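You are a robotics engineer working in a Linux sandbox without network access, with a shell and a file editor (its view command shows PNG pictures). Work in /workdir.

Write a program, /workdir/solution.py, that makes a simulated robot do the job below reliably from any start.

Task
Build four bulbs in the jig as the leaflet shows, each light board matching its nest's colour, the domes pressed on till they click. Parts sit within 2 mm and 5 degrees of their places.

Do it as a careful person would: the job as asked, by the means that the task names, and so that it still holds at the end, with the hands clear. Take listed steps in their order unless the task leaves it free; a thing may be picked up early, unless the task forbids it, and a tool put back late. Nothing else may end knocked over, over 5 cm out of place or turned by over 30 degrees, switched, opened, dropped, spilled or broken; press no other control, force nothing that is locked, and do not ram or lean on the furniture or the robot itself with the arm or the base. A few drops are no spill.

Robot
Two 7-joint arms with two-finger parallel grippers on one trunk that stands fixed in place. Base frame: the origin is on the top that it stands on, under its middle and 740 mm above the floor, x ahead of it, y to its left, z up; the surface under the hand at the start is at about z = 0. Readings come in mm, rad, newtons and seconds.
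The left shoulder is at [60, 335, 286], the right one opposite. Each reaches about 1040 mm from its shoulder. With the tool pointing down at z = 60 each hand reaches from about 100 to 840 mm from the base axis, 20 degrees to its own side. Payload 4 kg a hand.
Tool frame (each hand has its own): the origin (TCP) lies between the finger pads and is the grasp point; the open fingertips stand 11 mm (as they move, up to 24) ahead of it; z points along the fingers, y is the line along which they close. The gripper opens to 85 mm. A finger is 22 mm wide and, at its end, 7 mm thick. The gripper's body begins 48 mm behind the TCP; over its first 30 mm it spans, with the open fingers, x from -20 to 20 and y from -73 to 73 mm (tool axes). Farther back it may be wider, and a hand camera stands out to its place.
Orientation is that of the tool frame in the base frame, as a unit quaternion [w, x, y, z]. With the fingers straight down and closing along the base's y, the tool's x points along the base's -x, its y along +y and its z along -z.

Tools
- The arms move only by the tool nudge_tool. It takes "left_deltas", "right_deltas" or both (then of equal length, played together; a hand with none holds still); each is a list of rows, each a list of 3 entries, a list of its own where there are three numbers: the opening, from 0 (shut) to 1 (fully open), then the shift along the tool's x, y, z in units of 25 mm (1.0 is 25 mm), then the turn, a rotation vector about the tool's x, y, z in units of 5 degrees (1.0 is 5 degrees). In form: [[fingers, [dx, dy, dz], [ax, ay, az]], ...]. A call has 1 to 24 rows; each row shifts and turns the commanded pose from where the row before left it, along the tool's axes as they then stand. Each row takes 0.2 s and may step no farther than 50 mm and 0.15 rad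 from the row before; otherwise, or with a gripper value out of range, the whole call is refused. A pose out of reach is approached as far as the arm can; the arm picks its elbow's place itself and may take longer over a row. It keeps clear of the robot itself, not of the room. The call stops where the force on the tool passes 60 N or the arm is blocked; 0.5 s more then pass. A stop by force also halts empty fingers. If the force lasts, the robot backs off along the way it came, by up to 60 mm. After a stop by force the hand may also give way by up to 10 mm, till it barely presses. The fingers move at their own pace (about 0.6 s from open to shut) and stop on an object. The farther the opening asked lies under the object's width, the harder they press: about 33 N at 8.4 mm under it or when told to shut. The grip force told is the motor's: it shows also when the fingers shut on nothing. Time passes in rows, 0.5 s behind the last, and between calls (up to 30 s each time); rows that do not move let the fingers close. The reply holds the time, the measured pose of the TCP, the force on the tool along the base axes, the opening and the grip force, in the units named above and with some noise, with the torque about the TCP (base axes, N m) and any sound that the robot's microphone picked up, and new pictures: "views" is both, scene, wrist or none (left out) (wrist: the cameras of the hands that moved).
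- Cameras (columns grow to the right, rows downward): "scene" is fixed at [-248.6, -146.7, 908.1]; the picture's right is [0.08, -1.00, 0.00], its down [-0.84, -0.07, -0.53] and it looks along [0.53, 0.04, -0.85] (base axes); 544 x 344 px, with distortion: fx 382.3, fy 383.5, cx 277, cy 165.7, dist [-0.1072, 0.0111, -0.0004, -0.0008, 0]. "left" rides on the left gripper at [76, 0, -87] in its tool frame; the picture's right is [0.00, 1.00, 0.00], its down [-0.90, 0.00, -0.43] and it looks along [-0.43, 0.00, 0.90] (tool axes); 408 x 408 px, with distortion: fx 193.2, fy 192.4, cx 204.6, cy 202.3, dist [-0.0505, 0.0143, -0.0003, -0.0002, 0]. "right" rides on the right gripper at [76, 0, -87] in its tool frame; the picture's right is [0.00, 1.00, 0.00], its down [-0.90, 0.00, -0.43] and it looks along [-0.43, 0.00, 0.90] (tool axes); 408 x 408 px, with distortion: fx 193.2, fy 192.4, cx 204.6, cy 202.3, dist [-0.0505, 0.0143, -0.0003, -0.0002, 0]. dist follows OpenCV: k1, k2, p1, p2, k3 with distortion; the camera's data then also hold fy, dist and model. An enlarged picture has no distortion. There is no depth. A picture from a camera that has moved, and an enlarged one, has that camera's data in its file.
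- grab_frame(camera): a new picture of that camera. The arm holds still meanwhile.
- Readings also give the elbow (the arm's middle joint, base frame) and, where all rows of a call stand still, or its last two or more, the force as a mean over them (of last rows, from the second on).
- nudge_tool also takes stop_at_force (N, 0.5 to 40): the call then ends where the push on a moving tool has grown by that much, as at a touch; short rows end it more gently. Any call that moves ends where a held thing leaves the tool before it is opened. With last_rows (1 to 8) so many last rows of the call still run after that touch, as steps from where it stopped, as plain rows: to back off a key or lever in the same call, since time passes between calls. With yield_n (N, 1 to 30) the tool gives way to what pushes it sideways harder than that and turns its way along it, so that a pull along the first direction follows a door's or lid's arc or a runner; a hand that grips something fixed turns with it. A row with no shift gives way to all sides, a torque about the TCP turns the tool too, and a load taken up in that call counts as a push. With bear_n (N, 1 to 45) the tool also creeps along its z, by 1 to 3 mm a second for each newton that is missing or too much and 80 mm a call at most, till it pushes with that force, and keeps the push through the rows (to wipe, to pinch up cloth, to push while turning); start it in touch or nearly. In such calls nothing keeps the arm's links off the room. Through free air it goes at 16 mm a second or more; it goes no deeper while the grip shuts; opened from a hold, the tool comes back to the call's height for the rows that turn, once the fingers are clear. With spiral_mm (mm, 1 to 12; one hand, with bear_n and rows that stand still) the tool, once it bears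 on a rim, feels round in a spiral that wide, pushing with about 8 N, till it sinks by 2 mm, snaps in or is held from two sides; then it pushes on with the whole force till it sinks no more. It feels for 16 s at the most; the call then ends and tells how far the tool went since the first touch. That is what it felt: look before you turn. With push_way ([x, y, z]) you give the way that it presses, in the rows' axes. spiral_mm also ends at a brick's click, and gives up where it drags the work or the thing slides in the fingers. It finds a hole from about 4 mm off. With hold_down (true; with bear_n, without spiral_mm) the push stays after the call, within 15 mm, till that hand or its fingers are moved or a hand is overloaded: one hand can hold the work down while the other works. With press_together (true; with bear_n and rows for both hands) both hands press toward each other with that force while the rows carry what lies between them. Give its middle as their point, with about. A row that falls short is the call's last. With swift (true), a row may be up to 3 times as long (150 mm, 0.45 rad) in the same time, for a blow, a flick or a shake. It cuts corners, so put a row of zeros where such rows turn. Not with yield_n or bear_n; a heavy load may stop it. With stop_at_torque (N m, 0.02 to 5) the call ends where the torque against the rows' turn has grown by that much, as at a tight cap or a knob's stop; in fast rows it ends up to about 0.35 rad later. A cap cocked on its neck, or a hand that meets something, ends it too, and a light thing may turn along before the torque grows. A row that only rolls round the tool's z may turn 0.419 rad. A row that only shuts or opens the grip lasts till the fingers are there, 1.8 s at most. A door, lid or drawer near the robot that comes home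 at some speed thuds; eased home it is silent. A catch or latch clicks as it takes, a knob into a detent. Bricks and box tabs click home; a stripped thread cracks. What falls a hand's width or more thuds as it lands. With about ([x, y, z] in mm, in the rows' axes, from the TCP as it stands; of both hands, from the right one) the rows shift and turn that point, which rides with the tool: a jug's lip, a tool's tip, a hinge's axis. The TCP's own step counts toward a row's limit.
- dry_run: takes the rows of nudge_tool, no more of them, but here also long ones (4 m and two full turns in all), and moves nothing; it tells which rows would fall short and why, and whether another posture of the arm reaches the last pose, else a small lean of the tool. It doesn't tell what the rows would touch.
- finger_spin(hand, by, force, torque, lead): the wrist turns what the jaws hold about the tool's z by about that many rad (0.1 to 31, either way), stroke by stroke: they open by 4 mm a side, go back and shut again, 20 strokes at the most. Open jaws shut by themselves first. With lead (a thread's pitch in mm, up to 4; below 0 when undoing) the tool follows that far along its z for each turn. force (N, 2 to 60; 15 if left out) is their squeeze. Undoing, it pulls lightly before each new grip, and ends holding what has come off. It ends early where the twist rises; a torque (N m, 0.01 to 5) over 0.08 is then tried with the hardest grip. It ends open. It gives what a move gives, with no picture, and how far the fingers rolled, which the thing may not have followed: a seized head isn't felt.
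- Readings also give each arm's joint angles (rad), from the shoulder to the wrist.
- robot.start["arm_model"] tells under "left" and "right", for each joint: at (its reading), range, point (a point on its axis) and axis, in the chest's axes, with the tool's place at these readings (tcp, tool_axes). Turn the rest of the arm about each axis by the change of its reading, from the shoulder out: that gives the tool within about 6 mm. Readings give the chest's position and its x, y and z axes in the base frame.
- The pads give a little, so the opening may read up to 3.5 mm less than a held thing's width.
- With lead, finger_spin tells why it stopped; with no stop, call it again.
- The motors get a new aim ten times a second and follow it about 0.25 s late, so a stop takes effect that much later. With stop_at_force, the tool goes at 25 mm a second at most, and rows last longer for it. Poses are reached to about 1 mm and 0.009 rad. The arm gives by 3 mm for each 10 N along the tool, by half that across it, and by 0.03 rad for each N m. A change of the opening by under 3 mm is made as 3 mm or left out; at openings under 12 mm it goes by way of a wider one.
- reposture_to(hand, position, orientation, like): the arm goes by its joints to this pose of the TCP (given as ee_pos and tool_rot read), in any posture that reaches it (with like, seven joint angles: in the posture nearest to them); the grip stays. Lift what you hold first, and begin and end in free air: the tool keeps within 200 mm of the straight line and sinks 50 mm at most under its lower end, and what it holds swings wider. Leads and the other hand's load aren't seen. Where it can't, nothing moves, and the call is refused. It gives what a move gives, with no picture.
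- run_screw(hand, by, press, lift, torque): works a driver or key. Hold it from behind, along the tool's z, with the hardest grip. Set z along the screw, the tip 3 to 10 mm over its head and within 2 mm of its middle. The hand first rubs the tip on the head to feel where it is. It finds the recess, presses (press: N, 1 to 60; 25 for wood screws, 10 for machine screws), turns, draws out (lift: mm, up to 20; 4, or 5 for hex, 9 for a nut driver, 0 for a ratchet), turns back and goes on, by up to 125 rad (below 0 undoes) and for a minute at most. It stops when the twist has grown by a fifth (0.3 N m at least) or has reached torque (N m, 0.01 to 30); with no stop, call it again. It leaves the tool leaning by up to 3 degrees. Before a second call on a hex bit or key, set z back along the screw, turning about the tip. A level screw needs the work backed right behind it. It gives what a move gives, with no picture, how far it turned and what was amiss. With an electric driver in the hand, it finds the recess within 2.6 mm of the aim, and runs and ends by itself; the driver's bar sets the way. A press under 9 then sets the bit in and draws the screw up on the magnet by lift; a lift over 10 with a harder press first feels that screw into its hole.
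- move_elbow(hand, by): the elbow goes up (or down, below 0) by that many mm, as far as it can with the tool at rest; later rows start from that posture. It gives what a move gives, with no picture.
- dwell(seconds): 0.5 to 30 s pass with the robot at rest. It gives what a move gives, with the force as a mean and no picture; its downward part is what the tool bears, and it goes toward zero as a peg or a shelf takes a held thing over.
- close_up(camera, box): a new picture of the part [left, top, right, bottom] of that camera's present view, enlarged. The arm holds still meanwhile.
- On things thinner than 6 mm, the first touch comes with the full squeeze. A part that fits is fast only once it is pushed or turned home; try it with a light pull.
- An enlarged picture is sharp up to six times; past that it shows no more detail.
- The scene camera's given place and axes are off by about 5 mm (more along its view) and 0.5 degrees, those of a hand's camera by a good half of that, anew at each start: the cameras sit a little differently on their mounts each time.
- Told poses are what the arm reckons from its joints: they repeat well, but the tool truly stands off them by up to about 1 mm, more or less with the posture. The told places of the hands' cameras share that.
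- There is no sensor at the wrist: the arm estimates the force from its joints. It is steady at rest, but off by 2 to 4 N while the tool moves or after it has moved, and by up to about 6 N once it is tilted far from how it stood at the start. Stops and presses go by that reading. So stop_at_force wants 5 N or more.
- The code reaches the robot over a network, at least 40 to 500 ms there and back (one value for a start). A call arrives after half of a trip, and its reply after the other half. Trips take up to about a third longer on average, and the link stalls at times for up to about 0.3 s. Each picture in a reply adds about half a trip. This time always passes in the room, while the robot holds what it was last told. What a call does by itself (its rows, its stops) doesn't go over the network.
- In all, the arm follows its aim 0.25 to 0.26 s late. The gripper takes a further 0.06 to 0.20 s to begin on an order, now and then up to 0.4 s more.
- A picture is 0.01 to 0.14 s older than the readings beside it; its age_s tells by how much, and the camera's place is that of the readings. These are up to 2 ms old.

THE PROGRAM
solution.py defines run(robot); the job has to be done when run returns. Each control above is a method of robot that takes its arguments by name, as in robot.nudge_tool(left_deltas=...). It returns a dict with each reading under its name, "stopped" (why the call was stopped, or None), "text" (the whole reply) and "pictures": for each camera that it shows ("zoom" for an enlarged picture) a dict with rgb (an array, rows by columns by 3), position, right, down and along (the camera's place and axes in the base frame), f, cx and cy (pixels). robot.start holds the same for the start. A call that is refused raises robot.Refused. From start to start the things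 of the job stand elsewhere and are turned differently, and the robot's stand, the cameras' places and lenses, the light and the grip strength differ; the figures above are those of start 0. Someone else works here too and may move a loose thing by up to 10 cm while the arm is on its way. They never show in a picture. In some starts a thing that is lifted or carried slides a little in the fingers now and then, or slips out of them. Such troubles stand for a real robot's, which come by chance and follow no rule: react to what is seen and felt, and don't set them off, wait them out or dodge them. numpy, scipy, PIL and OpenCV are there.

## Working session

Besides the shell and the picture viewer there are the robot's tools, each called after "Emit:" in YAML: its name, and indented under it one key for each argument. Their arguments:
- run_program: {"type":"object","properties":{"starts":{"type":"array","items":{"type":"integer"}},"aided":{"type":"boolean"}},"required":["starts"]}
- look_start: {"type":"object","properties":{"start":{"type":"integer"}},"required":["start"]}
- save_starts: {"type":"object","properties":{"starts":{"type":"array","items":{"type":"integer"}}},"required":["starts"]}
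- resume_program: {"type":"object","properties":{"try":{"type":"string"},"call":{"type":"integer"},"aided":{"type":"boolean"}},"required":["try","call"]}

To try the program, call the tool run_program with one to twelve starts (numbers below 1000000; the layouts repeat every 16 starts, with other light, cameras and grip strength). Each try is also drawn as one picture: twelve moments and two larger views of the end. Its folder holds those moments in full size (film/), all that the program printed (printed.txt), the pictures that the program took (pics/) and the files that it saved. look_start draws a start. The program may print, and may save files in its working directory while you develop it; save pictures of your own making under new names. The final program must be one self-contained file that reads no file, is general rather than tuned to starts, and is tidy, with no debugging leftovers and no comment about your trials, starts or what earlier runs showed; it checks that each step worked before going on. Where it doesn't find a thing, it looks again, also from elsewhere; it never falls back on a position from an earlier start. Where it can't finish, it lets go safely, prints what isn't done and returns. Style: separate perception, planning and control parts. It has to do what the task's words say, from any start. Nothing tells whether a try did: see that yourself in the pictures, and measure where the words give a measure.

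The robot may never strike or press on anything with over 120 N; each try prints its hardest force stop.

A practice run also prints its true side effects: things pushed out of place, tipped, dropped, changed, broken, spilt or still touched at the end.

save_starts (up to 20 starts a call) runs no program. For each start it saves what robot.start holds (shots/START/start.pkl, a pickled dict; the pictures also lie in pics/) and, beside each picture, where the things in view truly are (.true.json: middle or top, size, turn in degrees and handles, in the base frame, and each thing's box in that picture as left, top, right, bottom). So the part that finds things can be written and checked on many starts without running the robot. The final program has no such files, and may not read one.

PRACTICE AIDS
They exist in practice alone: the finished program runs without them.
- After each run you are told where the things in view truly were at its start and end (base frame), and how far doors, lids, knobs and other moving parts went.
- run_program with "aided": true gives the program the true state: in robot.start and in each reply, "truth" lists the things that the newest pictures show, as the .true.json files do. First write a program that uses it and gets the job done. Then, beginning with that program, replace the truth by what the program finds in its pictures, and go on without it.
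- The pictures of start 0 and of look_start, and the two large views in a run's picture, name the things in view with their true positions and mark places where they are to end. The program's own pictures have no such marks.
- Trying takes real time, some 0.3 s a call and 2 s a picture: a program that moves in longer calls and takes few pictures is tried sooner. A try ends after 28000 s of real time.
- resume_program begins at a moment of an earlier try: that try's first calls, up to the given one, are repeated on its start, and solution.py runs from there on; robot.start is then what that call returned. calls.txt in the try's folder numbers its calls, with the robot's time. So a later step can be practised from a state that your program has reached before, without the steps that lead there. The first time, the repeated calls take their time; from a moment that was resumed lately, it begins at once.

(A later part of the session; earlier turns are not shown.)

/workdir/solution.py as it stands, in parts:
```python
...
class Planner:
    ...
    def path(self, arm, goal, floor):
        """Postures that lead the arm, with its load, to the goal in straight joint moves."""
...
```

View /tmp/ends_final.png

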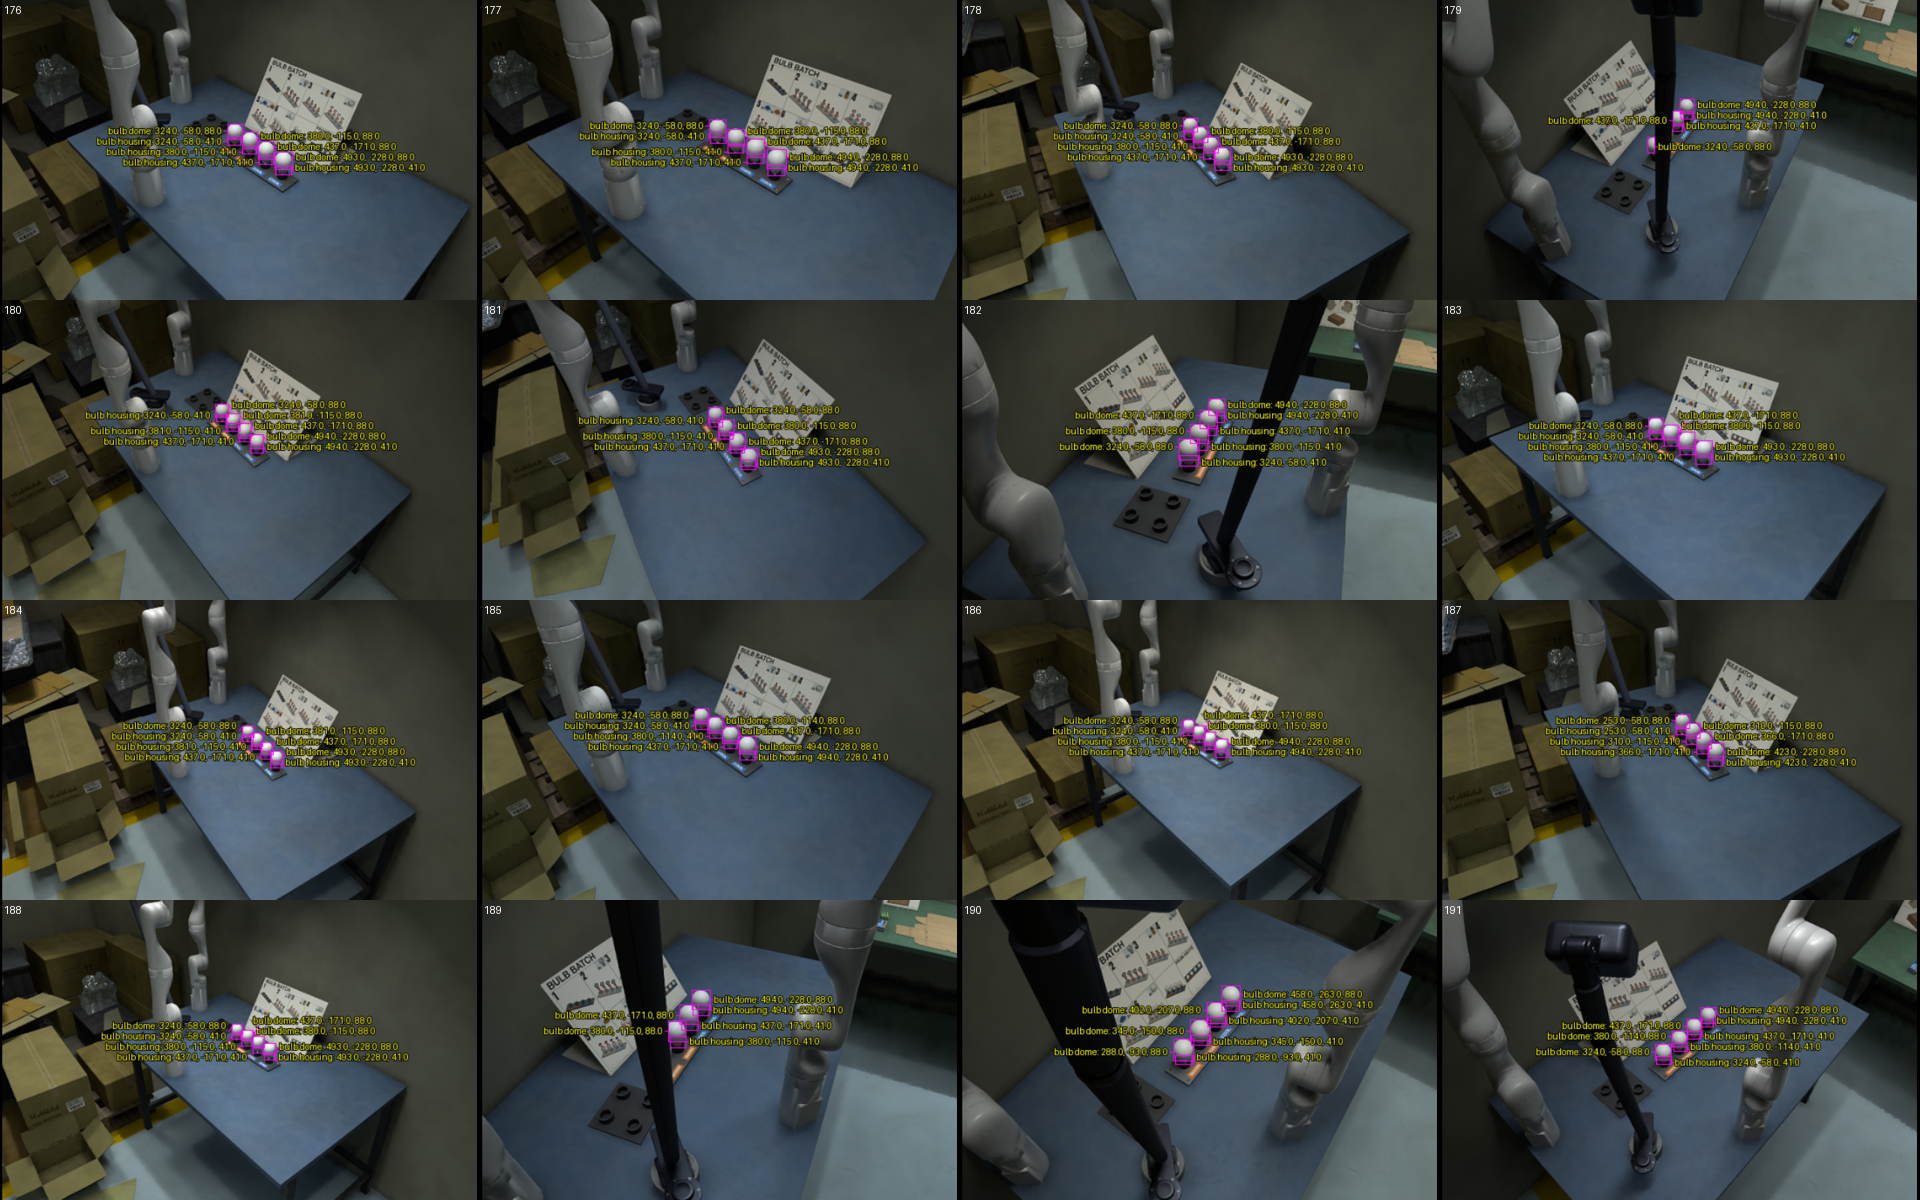

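```bash
cd /workdir; ls runs/043_start187; head -3 runs/043_start187/calls.txt; for d in runs/043_start187 runs/043_start185 runs/043_start177 runs/043_start181 runs/044_start189 runs/043_start179; do echo "== $d"; awk 'NR>0{c=substr($4,1,1); printf "%s", c} END{print ""}' $d/calls.txt; done; ls runs/043_start187/pics | head -5; ls runs/043_start187/pics | wc -l
```

```text
calls.txt
film
film.png
pics
printed.txt
solution.py
1 1.7 s nudge_tool
2 3.6 s nudge_tool
3 6.2 s reposture_to
== runs/043_start187
nnrrrccrccrrccrrccrrrcrcrcrrrcrcrcrcrcrrrcrcrcrrcrrcrrrcrrcrrcrrrrrrrcrrrrrrrcrrrrrcrrrrrcrcrrcrrrrcrrrrcrrrrcrcrrrrcrrrcrrrcrrcrrrrrcnrrrrrcnnnrncnnnncnrrrrcnnnrncnnnncnrrrrrrrcnnnrrrrncnnnncnrrrrrcnnnrrncnnnncnrcnnnrncnnnnnrnnnnrrcnnnrrncnnnnnrnnnnrrrrcnnnrncnnnnnrnnnnrrrcnnnrncnnnnnrnnnnrcnnnrncnnnncnrrrcnnnrncnnnncnrrrcnnnrrncnnnncnrcnnnrrncnnnncnrcnnnrncnnnncnrrcnnnrrncnnnncnrrcnnnrrncnnnncnrcnnnnrncnnnncnrcnnnnrncnnnnnrnnnnnnnnnnrcnnnnrncnnnnnrnnnnnnnnnrcnnnrncnnnnnrnnnnnnnnnrrrcnnnrrrrncnnnnnrnnnnnnnnnrcrcrcrcrr
== runs/043_start185
nnrrrccrccrrccrrccrrrcrcrcrrrcrcrcnrrrrcnnnrncnnnncnrcnnnrrncnnnncnrcnnnrrncnnnncnrrcnnnrrncnnnncnrrrrrcnnnrncnnnnnrnnnnrcnnnrncnnnnnrnnnnrrrrcnnnrncnnnnnrnnnnrcnnnrncnnnnnrnnnnrcnnnrncnnnncnrrrrcnnnrncnnnncnrrrrcnnnrncnnnncnrcnnnrncnnnncnrrcnnnrrncnnnncnrcnnnrncnnnncnrrcnnnrncnnnncnrrcnnnrrncnnnncnrcnnnnrncnnnnnrnnnnnnnnnnrcnnnnrncnnnnnrnnnnnnnnnnrrcnnnrrncnnnnnrnnnnnnnnnnrrcnnnrrncnnnnnrnnnnnnnnnrcrcrcrcrr
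== runs/043_start177
nnrrrccrccrrccrrccrrrcrcrcrrrrcrcrcnrrrcnnnrrncnnnncnrrcnnnrncnnnncnrrrrcnnnrncnnnncnrrrrrrcnnnrrrrrrrrrncnnnncnrrrrrnnnnrcnnnrncnnnnnrnnnnrrrrrcnnnrncnnnnnrnnnnrcnnnrncnnnnnrnnnnrcnnnrncnnnnnrnnnnrcnnnrncnnnncnrcnnnnnnnnnrcnrrrrrcnnnrncnnnncnrrrrcnnnrncnnnncnrcnnnrrncnnnncnrrrrcnnnrncnnnncnrrrcnnnnrncnnnncnrcnnnnrncnnnncnrrrcnnnrrncnnnncnrcnnnnrncnnnnnrnnnnnnnnnnrcnnnrncnnnnnrnnnnnnnnnnrcnnnrrncnnnnnrnnnnnnnnnrcnnnnrncnnncnnncnnnnnrnnnnnnnnnrcrcrcrcrr
== runs/043_start181
nnrrccrccrrccrccrrrcrcrcrrrcrcrcnrrrrcnnnrncnnnncnrcnnnrncnnnncnrcnnnrncnnnncnrcnnnrncnnnncnrrcnnnrncnnnnnrnnnnrcnnnrncnnnnnrnnnnrcnnnrncnnnnnrnnnnrcnnnrncnnnnnrnnnnrrrcnnnrncnnnncnrrrrcnnnrncnnnncnrrcnnnrncnnnncnrcnnnrncnnnncnrcnnnrncnnnncnrcnnnrncnnnncnrrcnnnrrncnnnncnrrrrcnnnnnnrrrrrcnrrrrrcnnnrncnnnncnrrcnnnrncnnnnnrnnnnnnnnnnnrcnnnnrncnnnnnrnnnnnnnnnrrrcnnnrrncnnncnnncnnnrnnnnnnrrcrcrcrcnrcnnnnrncnnnnnrnnnnnnnnnnrrcnnnrrncnnnnnrnnnnnnnnnnrcrcrcrcrr
== runs/044_start189
nnrrccrccrrccrrccrrrcrcrcrrrcrcrcnrcnnnnrcnrcnnnrncnnnncnrrrrcnnnrncnnnncnrcnnnrncnnnncnrrrcnnnrncnnnncnrrrrrcnnnrncnnnnnrnnnnrcnnnrncnnnnnrnnnnrrcnnnrrncnnnnnrrnnnnrcnnnrncnnnnnrnnnnrcnnnrncnnnncnrcnnnrncnnnncnrcnnnrncnnnncnrcnnnrncnnnncnrrcnnnrncnnnncnrcnnnnrncnnnncnrcnnnnrncnnnncnrrrcnnnrrrncnnnncnrrcnnnrncnnnnnrnnnnnnnnnnrcnnnrncnnnnnrnnnnnnnnnnrcnnnrrncnnncnnncnnnrnnnnnnrrcrcrcrcnrcnnnnrncnnnnnrnnnnnnnnnnrrcnnnrrncnnnnnrnnnnnnnnnrcrcrcrcrr
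== runs/043_start179
nnrrccrccrrccrrccrrrcrcrcrrrcrcrcnrcnnnnnnnrcnrrrcnnnrncnnnncnrcnnnrncnnnncnrcnnnrncnnnncnrrrcnnnrnnnnnrrrrcnnnnrrncnnnncnrcnnnrncnnnnnrnnnnrcnnnrncnnnnnrnnnnrcnnnrncnnnnnrnnnnrcnnnrncnnnnnrnnnnrcnnnrncnnnncnrcnnnrncnnnncnrcnnnrncnnnncnrcnnnrncnnnncnrrrrcnnnrncnnnncnrrrcnnnnrncnnnncnrcnnnrncnnnncnrrcnnnrrncnnnncnrcnnnrncnnnnnrnnnnnnnnnnrcnnnrncnnnnnrnnnnnnnnnrrcnnnrrncnnnnnrnnnnnnnnnnrrcnnnrrncnnnnnrnnnnnnnnnrcrcrcrcrr
000_left.json
000_left.png
000_right.json
000_right.png
000_scene.json
196
```

```bash
cd /workdir; ls runs/044_start189/pics | grep png | tr '\n' ' ' | cut -c1-1500; echo; grep -n "^def \|^class \|    def " solution.py | sed -n 95,200p
```

```text
000_left.png 000_right.png 000_scene.png 006_zoom.png 008_zoom.png 010_zoom.png 011_zoom.png 015_zoom.png 016_zoom.png 020_zoom.png 021_zoom.png 027_zoom.png 030_zoom.png 033_zoom.png 039_zoom.png 042_zoom.png 045_zoom.png 049_zoom.png 056_zoom.png 060_zoom.png 068_zoom.png 074_zoom.png 081_zoom.png 089_zoom.png 095_zoom.png 098_zoom.png 105_zoom.png 111_zoom.png 117_zoom.png 124_zoom.png 130_zoom.png 138_zoom.png 145_zoom.png 158_zoom.png 165_zoom.png 179_zoom.png 187_zoom.png 201_zoom.png 207_zoom.png 220_zoom.png 227_zoom.png 232_zoom.png 236_zoom.png 242_zoom.png 247_zoom.png 251_zoom.png 257_zoom.png 262_zoom.png 265_zoom.png 272_zoom.png 277_zoom.png 281_zoom.png 288_zoom.png 293_zoom.png 296_zoom.png 304_zoom.png 309_zoom.png 312_zoom.png 319_zoom.png 325_zoom.png 330_zoom.png 338_zoom.png 344_zoom.png 348_zoom.png 354_zoom.png 373_zoom.png 379_zoom.png 398_zoom.png 405_zoom.png 410_zoom.png 414_zoom.png 427_zoom.png 430_zoom.png 432_zoom.png 434_zoom.png 437_zoom.png 444_zoom.png 464_zoom.png 471_zoom.png 489_zoom.png 491_zoom.png 493_zoom.png 495_zoom.png 

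712:def find_bench(views, bench):
714:    def places(step, span, turns):
732:def label_colour(views, jig, k):
752:def silhouette(view, part):
756:def probes(view, part):
768:def circle_on(view, part, radius, height):
773:def hollowness(view, part, radius, height):
779:def busyness(view, part, radius, height):
785:def facing(view, part):
790:def paint_of(view, part):
797:def face_match(view, part):
813:def likeness(view, part):
827:def shows_gone(view, part):
835:def mark_backdrop(view, bench):
857:def blob_middles(view, mask, least):
869:def guesses(view, bench):
884:def fit_resting(view, part, reach=0.0):
888:def part_at(view, bench, pixel, kind, colour, tilt):
890:    def trial(yaw):
907:def best_part_at(view, bench, pixel, sorts):
917:def overlap(view, part, other):
923:def overview(view, bench):
931:def placed_by(view, part, bench):
939:def parts_in(view, rough, bench):
950:def clash(part, other):
955:def sighting_of(known, parts, within=20):
961:def take_stock(bench, views):
985:def hand_cover(view, tool, opening, held=None):
989:    def hidden(points):
1006:def nest_row(x, y, angle):
1011:def calibrate(views, nests):
1019:    def correction(values):
1022:    def misses(values):
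1031:    def cost(values):
1049:def moved_with(pose, before, after):
1055:def fit_held(view, part, tool):
1072:    def belief(fit):
1080:def fit_seat(view, nest, hidden):
1088:def lean_of(view, part):
1094:def shows_seated(view, part):
1111:class Kinematics:
1114:    def __init__(self, model, chest):
1123:    def forward(self, joints):
1135:    def pose(self, joints):
1139:    def step(self, joints, pos, rot, free=np.ones(7)):
1150:    def solve(self, pos, rot, swivel):
1165:    def follow(self, joints, start, end, rot):
1173:    def apart(self, first, second):
1178:    def within(self, joints, margin):
1181:    def allows(self, joints):
1186:    def links(self, joints):
1194:    def spheres(self, joints):
1203:def finger_spheres(opening):
1222:def part_spheres(part):
1228:def place_spheres(spheres, pos, rot):
1233:def gap_between(spheres, others):
1239:class Room:
1243:    def __init__(self, bench, kinematics, other_arm, opening, spare=(), floor=None, load=None):
1251:    def gap(self, spheres, floor):
1262:    def for_hand(self, pos, rot):
1268:    def for_links(self, joints):
1275:    def for_arm(self, joints):
1284:class Hold:
1294:class Seat:
1336:class Load(Part):
1341:    def carried_by(self, tool):
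1345:def hold_for(part, tool):
1351:def as_load(part, tool):
1355:def pinch_at(point, rot, hold, room, aside):
1365:def grips(part, floor):
1384:def span(kind):
1389:def snatches(part, level):
1397:def takeovers(load):
1404:def drop_needed(load, tool, clear):
1411:def set_downs(load, spot, up):
1430:class Station:
1438:    def slant(self):
1443:class Carry:
1453:def lean_cost(lean):
1457:def travel_cost(start, end):
1461:def best_of(arms, stations_for):
1469:def nearest(arm, stations):
1473:class Planner:
1474:    def __init__(self, bench, arms):
1479:    def bar(self, arm, station):
1483:    def other(self, arm):
1486:    def room(self, arm, opening, other_at=None, **options):
1492:    def hover_height(self, point):
1498:    def stations(self, arm, room, tools, lift=0.0, slant=0.0):
1525:    def picks(self, arm, part, tools, opening):
1535:    def rough_picks(self, arm, part):
1547:    def set_down_stations(self, arm, room, load, spot, up, clear, fall):
1556:    def seatings(self, arm, load, nest, spare=()):
1565:    def asides(self, arm, load, spare=()):
1577:    def meeting(self, giver):
1579:        def approaches(arm, room, tools):
1596:    def free_spots(self, spare):
1611:    def carries(self, part, nests):
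1632:    def best_aside(self, arm, nests):
1643:    def presses(self, arm, nest, part):
1651:    def viewpoints(self, arm, point, distance, floor=CLUTTER_HEIGHT):
1662:    def parking(self, arm):
1668:    def path(self, arm, goal, floor):
1680:    def detours(self, arm, goal):
1691:def clearance_test(room, ends, margin, steepness):
1695:    def is_clear(joints):
```

```bash
cd /workdir; cat > /tmp/strip.py <<'E'
import sys,glob,os
from PIL import Image, ImageDraw
def strip(d,lo,hi,n=10):
    fs=sorted(glob.glob(d+'/pics/*.png'))
    fs=[f for f in fs if lo<=int(os.path.basename(f)[:3])<=hi][:n]
    row=Image.new('RGB',(190*n,190))
    for i,f in enumerate(fs):
        im=Image.open(f).convert('RGB'); im.thumbnail((190,190))
        ImageDraw.Draw(im).text((2,2),d[-3:]+' '+os.path.basename(f)[:-4],fill=(255,255,0))
        row.paste(im,(190*i,0))
    return row
rows=[strip(a,int(b),int(c)) for a,b,c in (x.split(':') for x in sys.argv[1:])]
s=Image.new('RGB',(1900,190*len(rows)))
for i,r in enumerate(rows): s.paste(r,(0,190*i))
s.save('/tmp/strip.png')
E
for s in 043_start177 043_start179 043_start181; do echo $s; ls runs/$s/pics | grep zoom.png | cut -c1-3 | tr '\n' ' '; echo; done; python3 /tmp/strip.py runs/044_start189:398:450 runs/044_start189:44:70; sed -n 2050,2404p solution.py
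```

```text
043_start177
008 009 011 012 016 017 021 022 028 031 034 042 045 048 055 065 071 076 084 089 097 104 110 120 138 143 157 163 181 188 201 207 220 227 240 246 251 255 267 274 281 286 292 299 304 307 315 320 326 333 338 343 351 356 359 366 371 377 384 389 392 400 418 425 443 451 468 476 480 484 501 504 506 508 
043_start179
006 008 010 011 015 016 020 021 027 030 033 039 042 045 049 060 067 074 080 084 091 097 101 108 114 120 137 146 152 155 162 175 181 194 201 214 220 233 239 245 248 254 260 263 269 275 278 284 289 296 302 308 313 320 326 329 335 340 344 352 357 360 367 385 392 410 418 437 445 462 464 466 468 
043_start181
007 008 010 011 015 016 019 020 025 028 031 037 040 043 051 059 065 068 076 082 085 092 098 101 108 114 119 126 139 146 159 166 179 186 201 208 213 220 226 231 236 242 247 251 257 262 266 272 277 281 287 292 297 304 309 316 329 336 342 348 352 358 378 386 405 413 417 421 435 437 439 441 444 452 471 479 497 499 501 504 
            points = points[(self.bench.from_edge(points) > 0) & (self.bench.to_tall(points + 10 * UP) > 0)]
            spots += sorted(points, key=lambda point: flat_distance(point, near))
        return spots


# ======================================================================================
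# The job: handling one part
# ======================================================================================

FIT_TOLERANCE, MISSING_DEPTH = 1.8, 4.5
HARDEST_PUSH, MOST_PRESSES, PRESSES_TILL_TAKEN_BACK = 32.0, 6, 3


class Handler:
    """Takes parts, puts them in their places and checks that they are there."""

    def __init__(self, planner, mover):
        self.planner, self.mover, self.bench, self.arms = planner, mover, planner.bench, planner.arms

    def take(self, carry):
        """Looks at the part from above, and grasps it where it truly is."""
        arm, planned = carry.arm, carry.part
        arm.set_opening(carry.opening)
        self.mover.go(arm, carry.pick)
        take_stock(self.bench, [arm.look_at(planned.middle, 75)])
        self.bench.parts = [part for part in self.bench.parts if part is not planned]
        part = sighting_of(planned, self.bench.parts)
        if not part:
            self.planner.bar(arm, carry.pick)
            raise Lost(planned, f"the {planned.kind} isn't where it was")
        tool = moved_with(carry.pick.tool, planned, part)
        stations = self.planner.picks(arm, part, [tool], carry.opening)
        if differ(tool, carry.pick.tool, 15, 0.3) or not stations or stations[0].cost > carry.pick.cost + 2:
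            raise Setback(f"the {part.kind} needs another grip")
        self.bench.parts.remove(part)
        self.pick_up(replace(carry, part=part, pick=replace(stations[0], joints=carry.pick.joints)))

    def pick_up(self, carry):
        """Comes down on the part from above its station, grasps it and lifts it."""
        arm, part, tool = carry.arm, carry.part, carry.pick.tool
        try:
            if arm.feel_to(carry.pick.hover, tool.shifted(PLUMB_RISE * UP), tool):
                raise Lost(part, f"the fingers met something on the way to the {part.kind}")
            arm.grasp(part)
        except Setback:
            self.planner.bar(arm, carry.pick)
            arm.set_opening(max(carry.opening, arm.width + 4))
            raise
        finally:
            self.mover.rise(arm, carry.pick.slant)

    def dislodge(self, known):
        """Snatches a part that has no proper grip where it lies; returns the arm that holds it."""
        self.bench.parts.remove(known)
        arm, station = best_of(self.arms, lambda each: self.planner.rough_picks(each, known))
        arm.set_opening(span(known.kind))
        self.mover.go(arm, station)
        if arm.feel_to(station.tool.shifted(PLUMB_RISE * UP), station.tool):
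            arm.glide(arm.aim.shifted((3 + fingertip_reach(0) - fingertip_reach(arm.opening)) * UP))
        arm.snatch(known)
        self.mover.rise(arm, station.slant)
        if not arm.load:
            self.planner.bar(arm, station)
            raise Lost(known, f"the fingers missed the {known.kind}")
        return arm

    def sight_seat(self, arm, nest):
        """Sees the load and its seat in one picture; returns the seat, and the tool pose that lets the load go."""
        seat, held = SEATS[arm.load.kind], arm.held
        view = arm.look_at(held.middle - 8 * UP, 50)
        held.pose = fit_held(view, held, arm.pose)
        arm.load.pose = arm.pose.inverse() @ held.pose
        place = fit_seat(view, nest, hand_cover(view, arm.pose, arm.width, held)).shifted(seat.base * UP)
        upright = turn_onto(held.pose.axis, UP) @ arm.pose.rot
        tool = Pose(place.pos - upright @ arm.load.pose.pos, upright)
        return place, tool.shifted(drop_needed(arm.load, tool, nest.pose.pos[2] + seat.clear) * UP)

    def insert(self, arm, nest):
        """Lowers the load into its seat, and lets it go."""
        kind, seat = arm.load.kind, SEATS[arm.load.kind]
        for each in self.arms:
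            each.clicked = False
        self.mover.go(arm, nearest(arm, self.planner.seatings(arm, arm.load, nest)))
        rim = nest.pose.pos[2] + seat.rim
        for _ in range(3):
            if arm.feel_to(arm.aim.shifted((rim + 14 - arm.held.pose.pos[2]) * UP)):
                raise Setback(f"the {kind} met something over its nest")
            place, tool = self.sight_seat(arm, nest)
            ready = tool.shifted(max(3, rim + 5 - (tool @ arm.load.pose).pos[2]) * UP)
            arm.feel_to(arm.aim_for(ready))
            arm.feel_to(arm.aim_for(ready.shifted(-2.5 * UP)), arm.aim_for(tool.shifted(-0.7 * UP)), step=2.5)
            if arm.pose.pos[2] - tool.pos[2] < seat.slack:
                nest.put(replace(arm.release(), pose=place))
                self.mover.rise(arm)
                if kind in PLAIN_SUPPORT and shows_seated(arm.look_at(nest.unchecked.middle, 48), nest.unchecked):
                    nest.unchecked = None
                return
        raise Setback(f"the {kind} doesn't go into its seat")

    def press_home(self, nest):
        """Presses the nest's last part home, which also tells whether it is there and sits straight."""
        part = nest.unchecked
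        while nest.unchecked and nest.presses < MOST_PRESSES:
            if nest.presses and part.kind != "driver":
                self.centre(part)
            arm, station = best_of(self.arms, lambda each: self.planner.presses(each, nest, part))
            proud = self.press(arm, station, part.kind)
            if proud < -MISSING_DEPTH:
                nest.strike_off()
                raise Lost(part, f"the {part.kind} isn't in its seat")
            if any(each.clicked for each in self.arms) if part.kind == "dome" else proud < FIT_TOLERANCE:
                nest.unchecked = None
            nest.presses += 1
            # A dome stays, since one that is part way on would lift its bulb out of the nest.
            if nest.unchecked and nest.presses == PRESSES_TILL_TAKEN_BACK and part.kind != "dome":
                self.take_back(nest)

    def take_back(self, nest):
        """Lifts a part that won't go home out of its seat, and puts it down for a new try."""
        for carry in self.planner.carries(nest.unchecked, [None]):
            carry.arm.set_opening(carry.opening)
            self.mover.go(carry.arm, carry.pick)
            self.pick_up(carry)
            nest.strike_off()
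            self.set_aside(carry.arm, [nest])

    def press(self, arm, station, kind):
        """Presses with the fingertips till the part is home or won't give; returns how far it then stands proud."""
        def proud():
            return arm.pose.pos[2] - station.tool.pos[2]

        arm.set_opening(SEATS[kind].spread)
        self.mover.go(arm, station)
        if not arm.feel_to(station.tool.shifted(8 * UP)):
            arm.feel_to(station.tool.shifted(-7 * UP), step=2.5)
        resting = arm.reading("force")[2]
        for _ in range(12):
            push = arm.reading("force")[2] - resting
            if arm.clicked or push > HARDEST_PUSH or proud() < (-MISSING_DEPTH if kind == "dome" else FIT_TOLERANCE):
                break
            arm.glide(arm.aim.shifted(-2 * UP))
        height = proud()
        self.mover.rise(arm)
        return height

    def centre(self, part, lift=0.0):
        """Pinches a part in its seat from two sides in turn, and lets it settle from this height."""
        width, closing = HOLDS[part.kind].width, UP
        for _ in range(2):
            tools = [tool for tool in grips(part, NEST_FLOOR)[0] if abs(tool.rot[:, 1] @ closing) < 0.55]
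            arm, station = best_of(self.arms, lambda arm: self.planner.picks(arm, part, tools, width + 16))
            arm.set_opening(width + 16)
            self.mover.go(arm, station)
            if not arm.feel_to(station.tool.shifted(PLUMB_RISE * UP), station.tool.shifted(UP)):
                arm.set_opening(width - 4)
                arm.glide(arm.aim.shifted(lift * UP))
                arm.set_opening(width + RELEASE_GAP)
            self.mover.rise(arm)
            closing = station.tool.rot[:, 1]

    def turn_over(self, giver):
        """Hands a part that was taken upside down to the other arm, which takes it from its top; returns that arm."""
        taker = self.planner.other(giver)
        give, take = self.planner.meeting(giver)
        self.mover.go(giver, give)
        taker.set_opening(HOLDS[giver.load.kind].width + 16)
        self.mover.travel(taker, take.joints, CLUTTER_HEIGHT, take.hover)
        try:
            giver.glide(give.tool, step=10)
            taker.feel_to(taker.aim_for(giver.pose @ give.tool.inverse() @ take.tool))
            taker.grasp(giver.held)
            giver.release()
        finally:
            if not taker.load:
                taker.set_opening(FULL_OPENING)
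            taker.glide(take.hover, step=10)
            giver.glide(give.hover, step=10)
        return taker

    def set_aside(self, arm, nests):
        """Puts the load down on a free spot of the table."""
        station = self.planner.best_aside(arm, nests)
        self.mover.go(arm, station)
        self.put_down(arm, station.tool)

    def put_down(self, arm, tool):
        """Lowers the load to this tool pose, or till it touches something, and lets it go."""
        if not arm.feel_to(tool.shifted(8 * UP)):
            arm.feel_to(arm.aim_for(tool.shifted(-0.5 * UP)), step=2.5)
        self.bench.parts.insert(0, settled(arm.release()))
        self.mover.rise(arm)


# ======================================================================================
# The job: the leaflet's steps
# ======================================================================================

STEPS = ("housing", "driver", "sink", "board", "dome")
TRIES_PER_STEP, TRIES_PER_SPOT, COSTLIEST_CARRY, PLAIN_LEAN = 24, 3, 7.0, 3.5


class Job:
    def __init__(self, robot):
        readings = dict(robot.start)
        self.arms = [Arm(robot, side, readings) for side in ("right", "left")]
        self.bench = Bench([arm.kinematics.points[0, :2] for arm in self.arms])
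        self.planner = Planner(self.bench, self.arms)
        self.mover = Mover(self.planner)
        self.scout = Scout(self.planner, self.mover)
        self.handler = Handler(self.planner, self.mover)
        self.lookouts, self.tried = [], []

    def open_nests(self, kind):
        return [nest for nest in self.bench.nests if len(nest.holds) == STEPS.index(kind) and not nest.unchecked]

    def candidates(self, kind):
        """The surest parts for this step, one for each open nest at most, with the nests that they may go to."""
        nests, found = self.open_nests(kind), []
        for colour in sorted({nest.colour for nest in nests}) if kind == "board" else [None]:
            wanted = [nest for nest in nests if colour in (None, nest.colour)]
            parts = [part for part in self.bench.parts if (part.kind, part.colour) == (kind, colour)]
            found += [(part, wanted) for part in parts[:len(wanted)]]
        return found

    def next_carry(self, kind):
        """A carry to a nest, the part with the least choice first; else one that makes a part easier to take."""
        candidates = self.candidates(kind)
        options = list(filter(None, (self.planner.carries(part, nests) for part, nests in candidates)))
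        if easy := [carries for carries in options if carries[0].cost < COSTLIEST_CARRY]:
            return max(easy, key=lambda carries: carries[-1].cost - carries[0].cost - 3 * len(carries))[0]
        direct = min((carries[0] for carries in options), key=lambda carry: carry.cost, default=None)
        for part, _ in candidates:
            for aside in self.planner.carries(part, [None]):
                return direct if direct and direct.cost < aside.cost + 4 else aside
        neighbours = [other for part, _ in candidates for other in self.bench.parts
                      if other is not part and flat_distance(other.middle, part.middle) < 80]
        return direct or next((carry for other in neighbours for carry in self.planner.carries(other, [None])), None)

    def supply(self, kind):
        """Takes one more part of this kind to its nest or on the way there; roughly, if it keeps eluding the grip."""
        carry = self.next_carry(kind)
        if not carry or sum(flat_distance(carry.part.middle, spot) < 25 for spot in self.tried) >= TRIES_PER_SPOT:
            self.planner.barred.clear()
            self.tried.clear()
            arm = self.handler.dislodge(carry.part if carry else self.candidates(kind)[0][0])
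            self.handler.set_aside(arm, self.open_nests(kind))
            self.scout.look_round(self.bench.parts[0].middle)
            return
        self.tried.append(carry.part.middle)
        self.handler.take(carry)
        if not carry.part.lying:
            self.tried.pop()
        if carry.nest:
            self.handler.insert(carry.arm, carry.nest)
        elif carry.part.upside_down:
            self.handler.set_aside(self.handler.turn_over(carry.arm), self.open_nests(kind))
        else:
            self.handler.set_aside(carry.arm, self.open_nests(kind))

    def step(self, kind):
        """Gives every nest that is ready for it a part of this kind."""
        self.planner.barred.clear()
        self.lookouts, self.tried = self.scout.lookouts(self.bench.jig.pos), []
        for _ in range(TRIES_PER_STEP):
            try:
                for nest in self.bench.nests:
                    if nest.unchecked and nest.unchecked.kind == kind:
                        self.handler.press_home(nest)
                while self.lookouts and len(self.candidates(kind)) < len(self.open_nests(kind)):
                    self.bench.tumbled.add(kind)
                    self.scout.look_round(self.lookouts.pop(0))
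                if not self.candidates(kind):
                    return
                self.supply(kind)
            except Setback as setback:
                self.recover(setback)

    def recover(self, setback):
        """Frees the hands, looks for what was lost, and checks the bulbs if the setback came over them."""
        over_bulbs = any(flat_distance(arm.pose.pos, nest.pose.pos) < 40
                         for arm in self.arms for nest in self.bench.nests)
        self.free_hands()
        if isinstance(setback, Lost):
            self.bench.tumbled.add(setback.part.kind)
            self.lookouts = self.scout.lookouts(setback.part.middle)
            self.scout.look_round(self.lookouts.pop(0))
        if over_bulbs:
            self.inspect()
        if isinstance(setback, Dropped):
            self.suspect_nest(setback.part)

    def inspect(self):
        """Looks whether each bulb stands upright in its nest, and rights one that two views show to lean."""
        for nest in [nest for nest in self.bench.nests if nest.holds and not nest.unchecked]:
            kind = "dome" if "dome" in nest.holds else "housing"
            part = Part(kind, nest.pose.shifted((SEATS[kind].top - SHAPES[kind].height) * UP))
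            leaning_views, nest.leans = 0, True
            for distance in (170, 200) * 3 + (170,):
                with suppress(Setback):
                    lean = lean_of(self.scout.view_of(part.bulk, distance, self.arms[:1], 50), part)
                    if lean < PLAIN_LEAN:
                        nest.leans = False
                        break
                    leaning_views += lean < np.inf
                    if leaning_views == 2:
                        leaning_views = 0
                        self.handler.centre(part, lift=5)

    def suspect_nest(self, part):
        """A part that slipped out over a nest may have fallen into it, so that has to be checked."""
        for nest in self.open_nests(part.kind):
            if flat_distance(nest.pose.pos, part.middle) < 30 and part.colour in (None, nest.colour):
                nest.put(replace(part, pose=nest.pose.shifted(SEATS[part.kind].base * UP)))

    def free_hands(self):
        """Lifts the hands clear, and puts down what they hold: on a free spot, or failing that where they are."""
        for arm, tries_left in itertools.product(self.arms, range(3, -1, -1)):
            with suppress(Setback):
                self.mover.rise(arm)
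                arm.regrip()
                if arm.load and tries_left:
                    self.handler.set_aside(arm, self.open_nests(arm.load.kind))
                elif arm.load:
                    self.handler.put_down(arm, arm.pose.shifted(-part_spheres(arm.held)[:, 2].min() * UP))

    def finish(self):
        """Takes the hands away, and tells what isn't done."""
        self.free_hands()
        for arm in self.arms if self.bench.nests else []:
            with suppress(Setback):
                self.mover.park(arm)
        print(f"Not done: {'; '.join(self.undone())}." if self.undone() else "Four bulbs are built.")

    def undone(self):
        found = [] if self.bench.nests else ["no bulb is begun"]
        for k, nest in enumerate(self.bench.nests, 1):
            if nest.unchecked:
                found.append(f"the {nest.unchecked.kind} of bulb {k} isn't home")
            if nest.leans:
                found.append(f"bulb {k} isn't seen to stand upright")
            if len(nest.holds) < len(STEPS):
                found.append(f"bulb {k} lacks its {', '.join(STEPS[len(nest.holds):])}")
        return found


def run(robot):
    job = Job(robot)
    try:
        job.scout.prepare()
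        for kind in STEPS:
            job.step(kind)
        job.inspect()
    except Exception as fault:
        print(f"The job is broken off: {fault}.")
    job.finish()
```

View /tmp/strip.png

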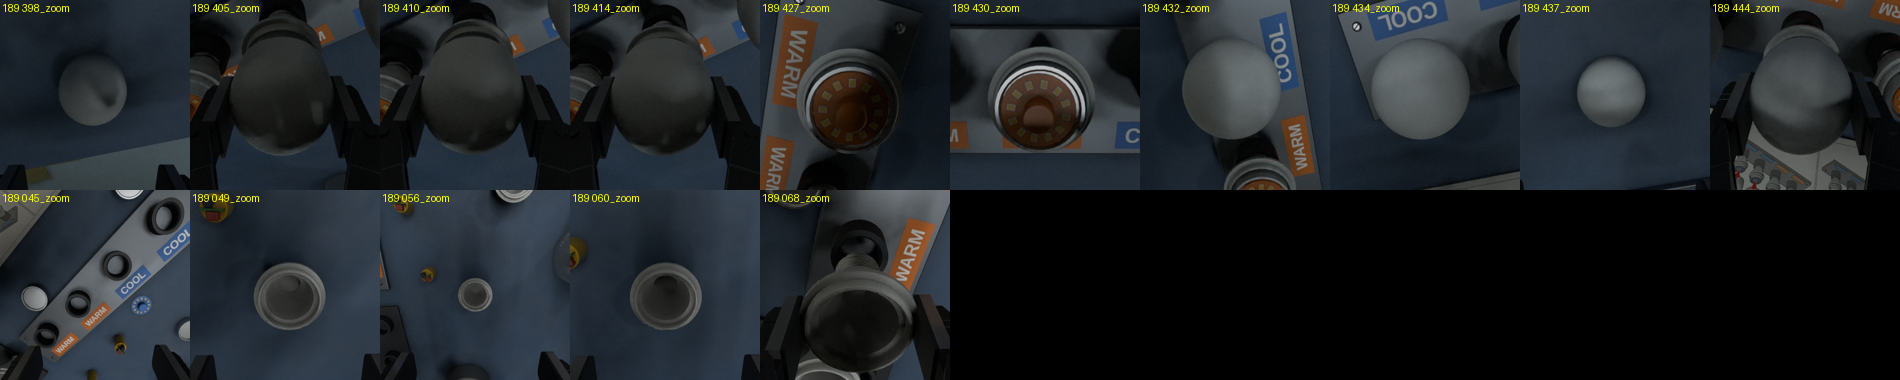

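```bash
cd /workdir; python3 /tmp/strip.py runs/043_start177:246:300 runs/043_start177:468:490 runs/043_start179:45:80 runs/043_start179:108:156 runs/043_start181:304:345 runs/043_start181:405:455 runs/043_start187:45:120
```

```text
(no output)
```

View /tmp/strip.png

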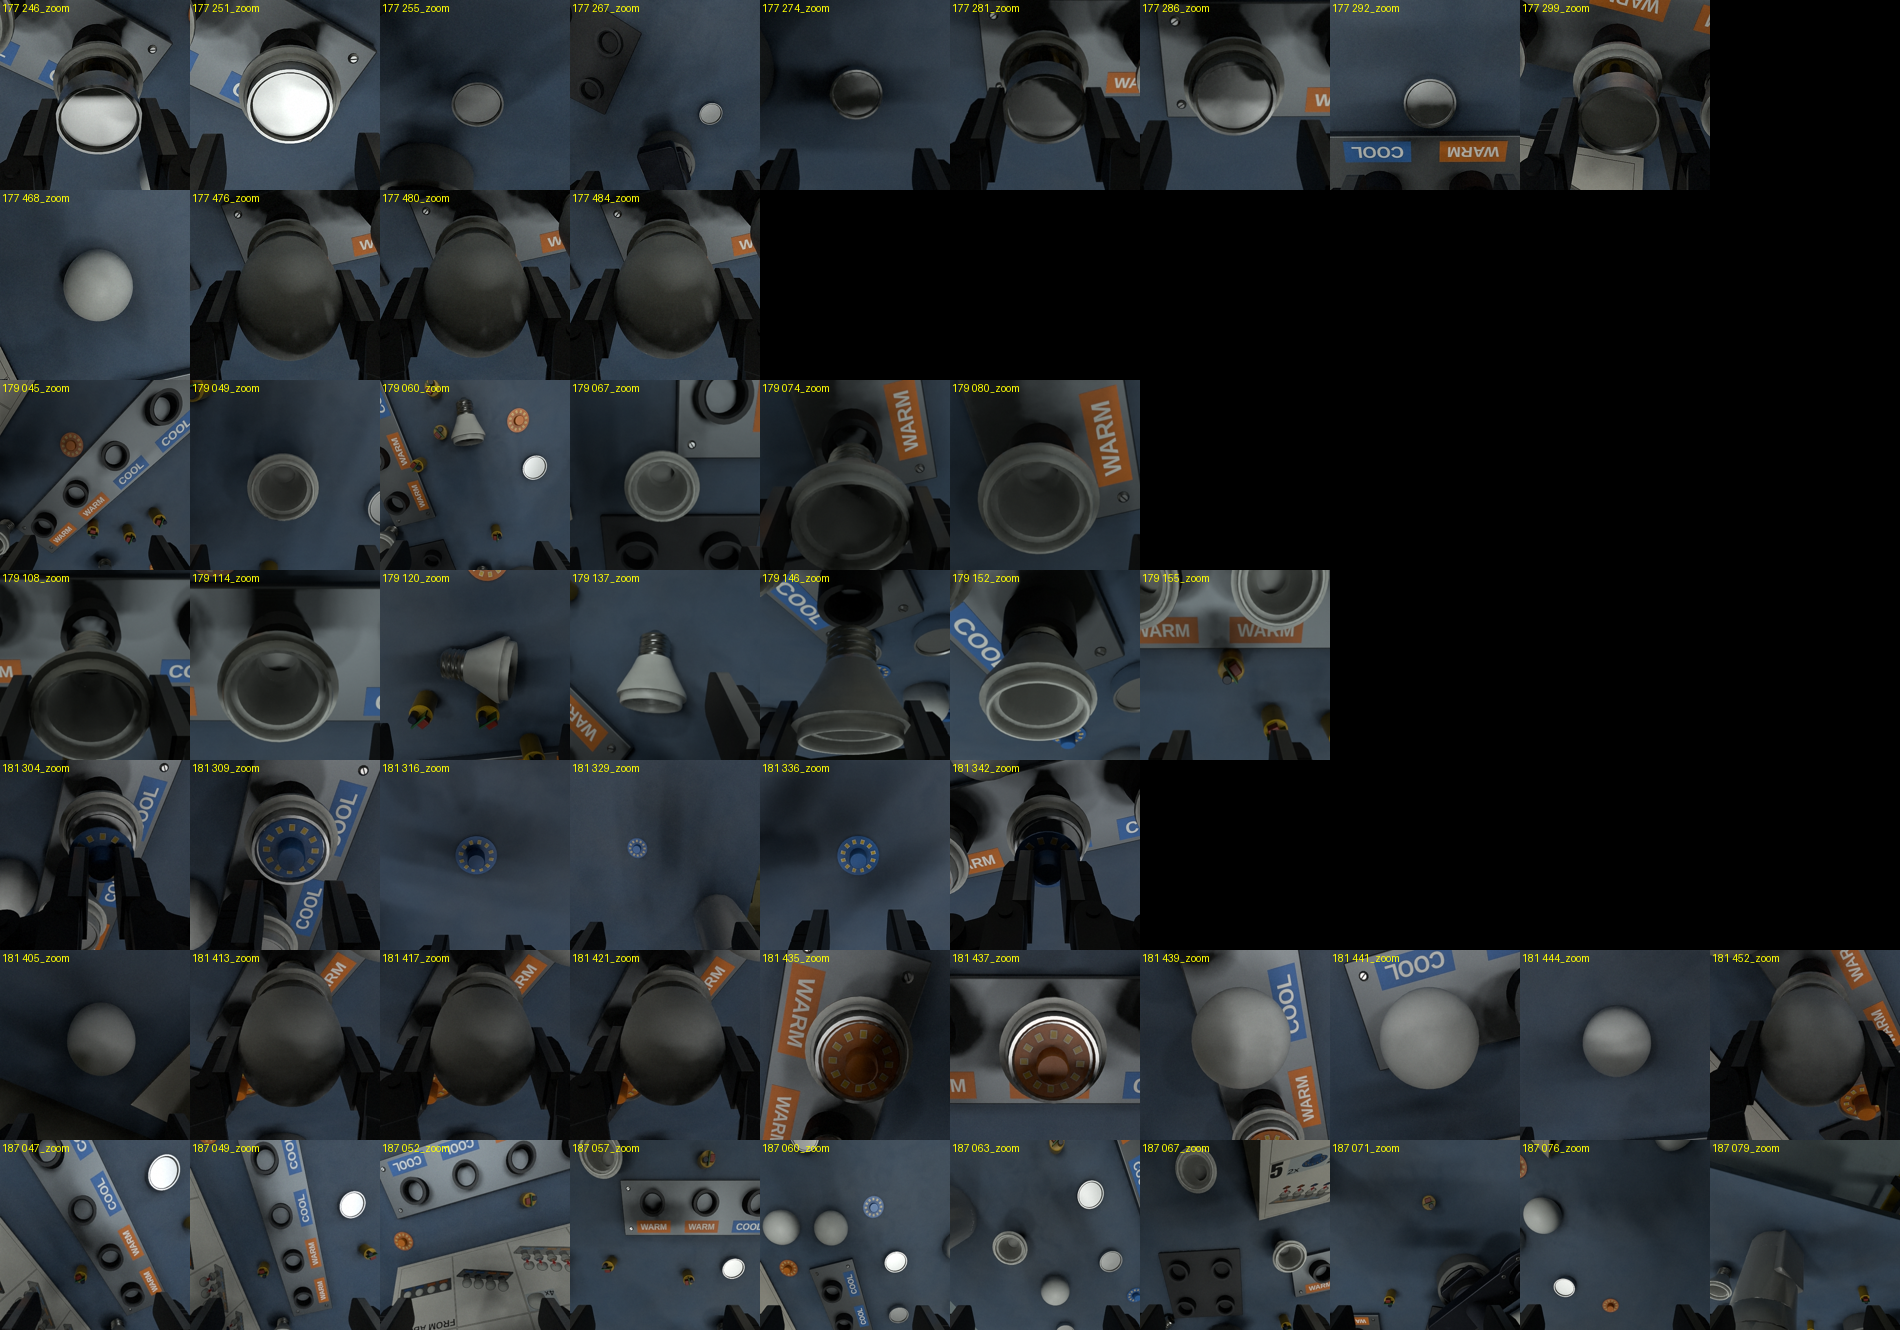

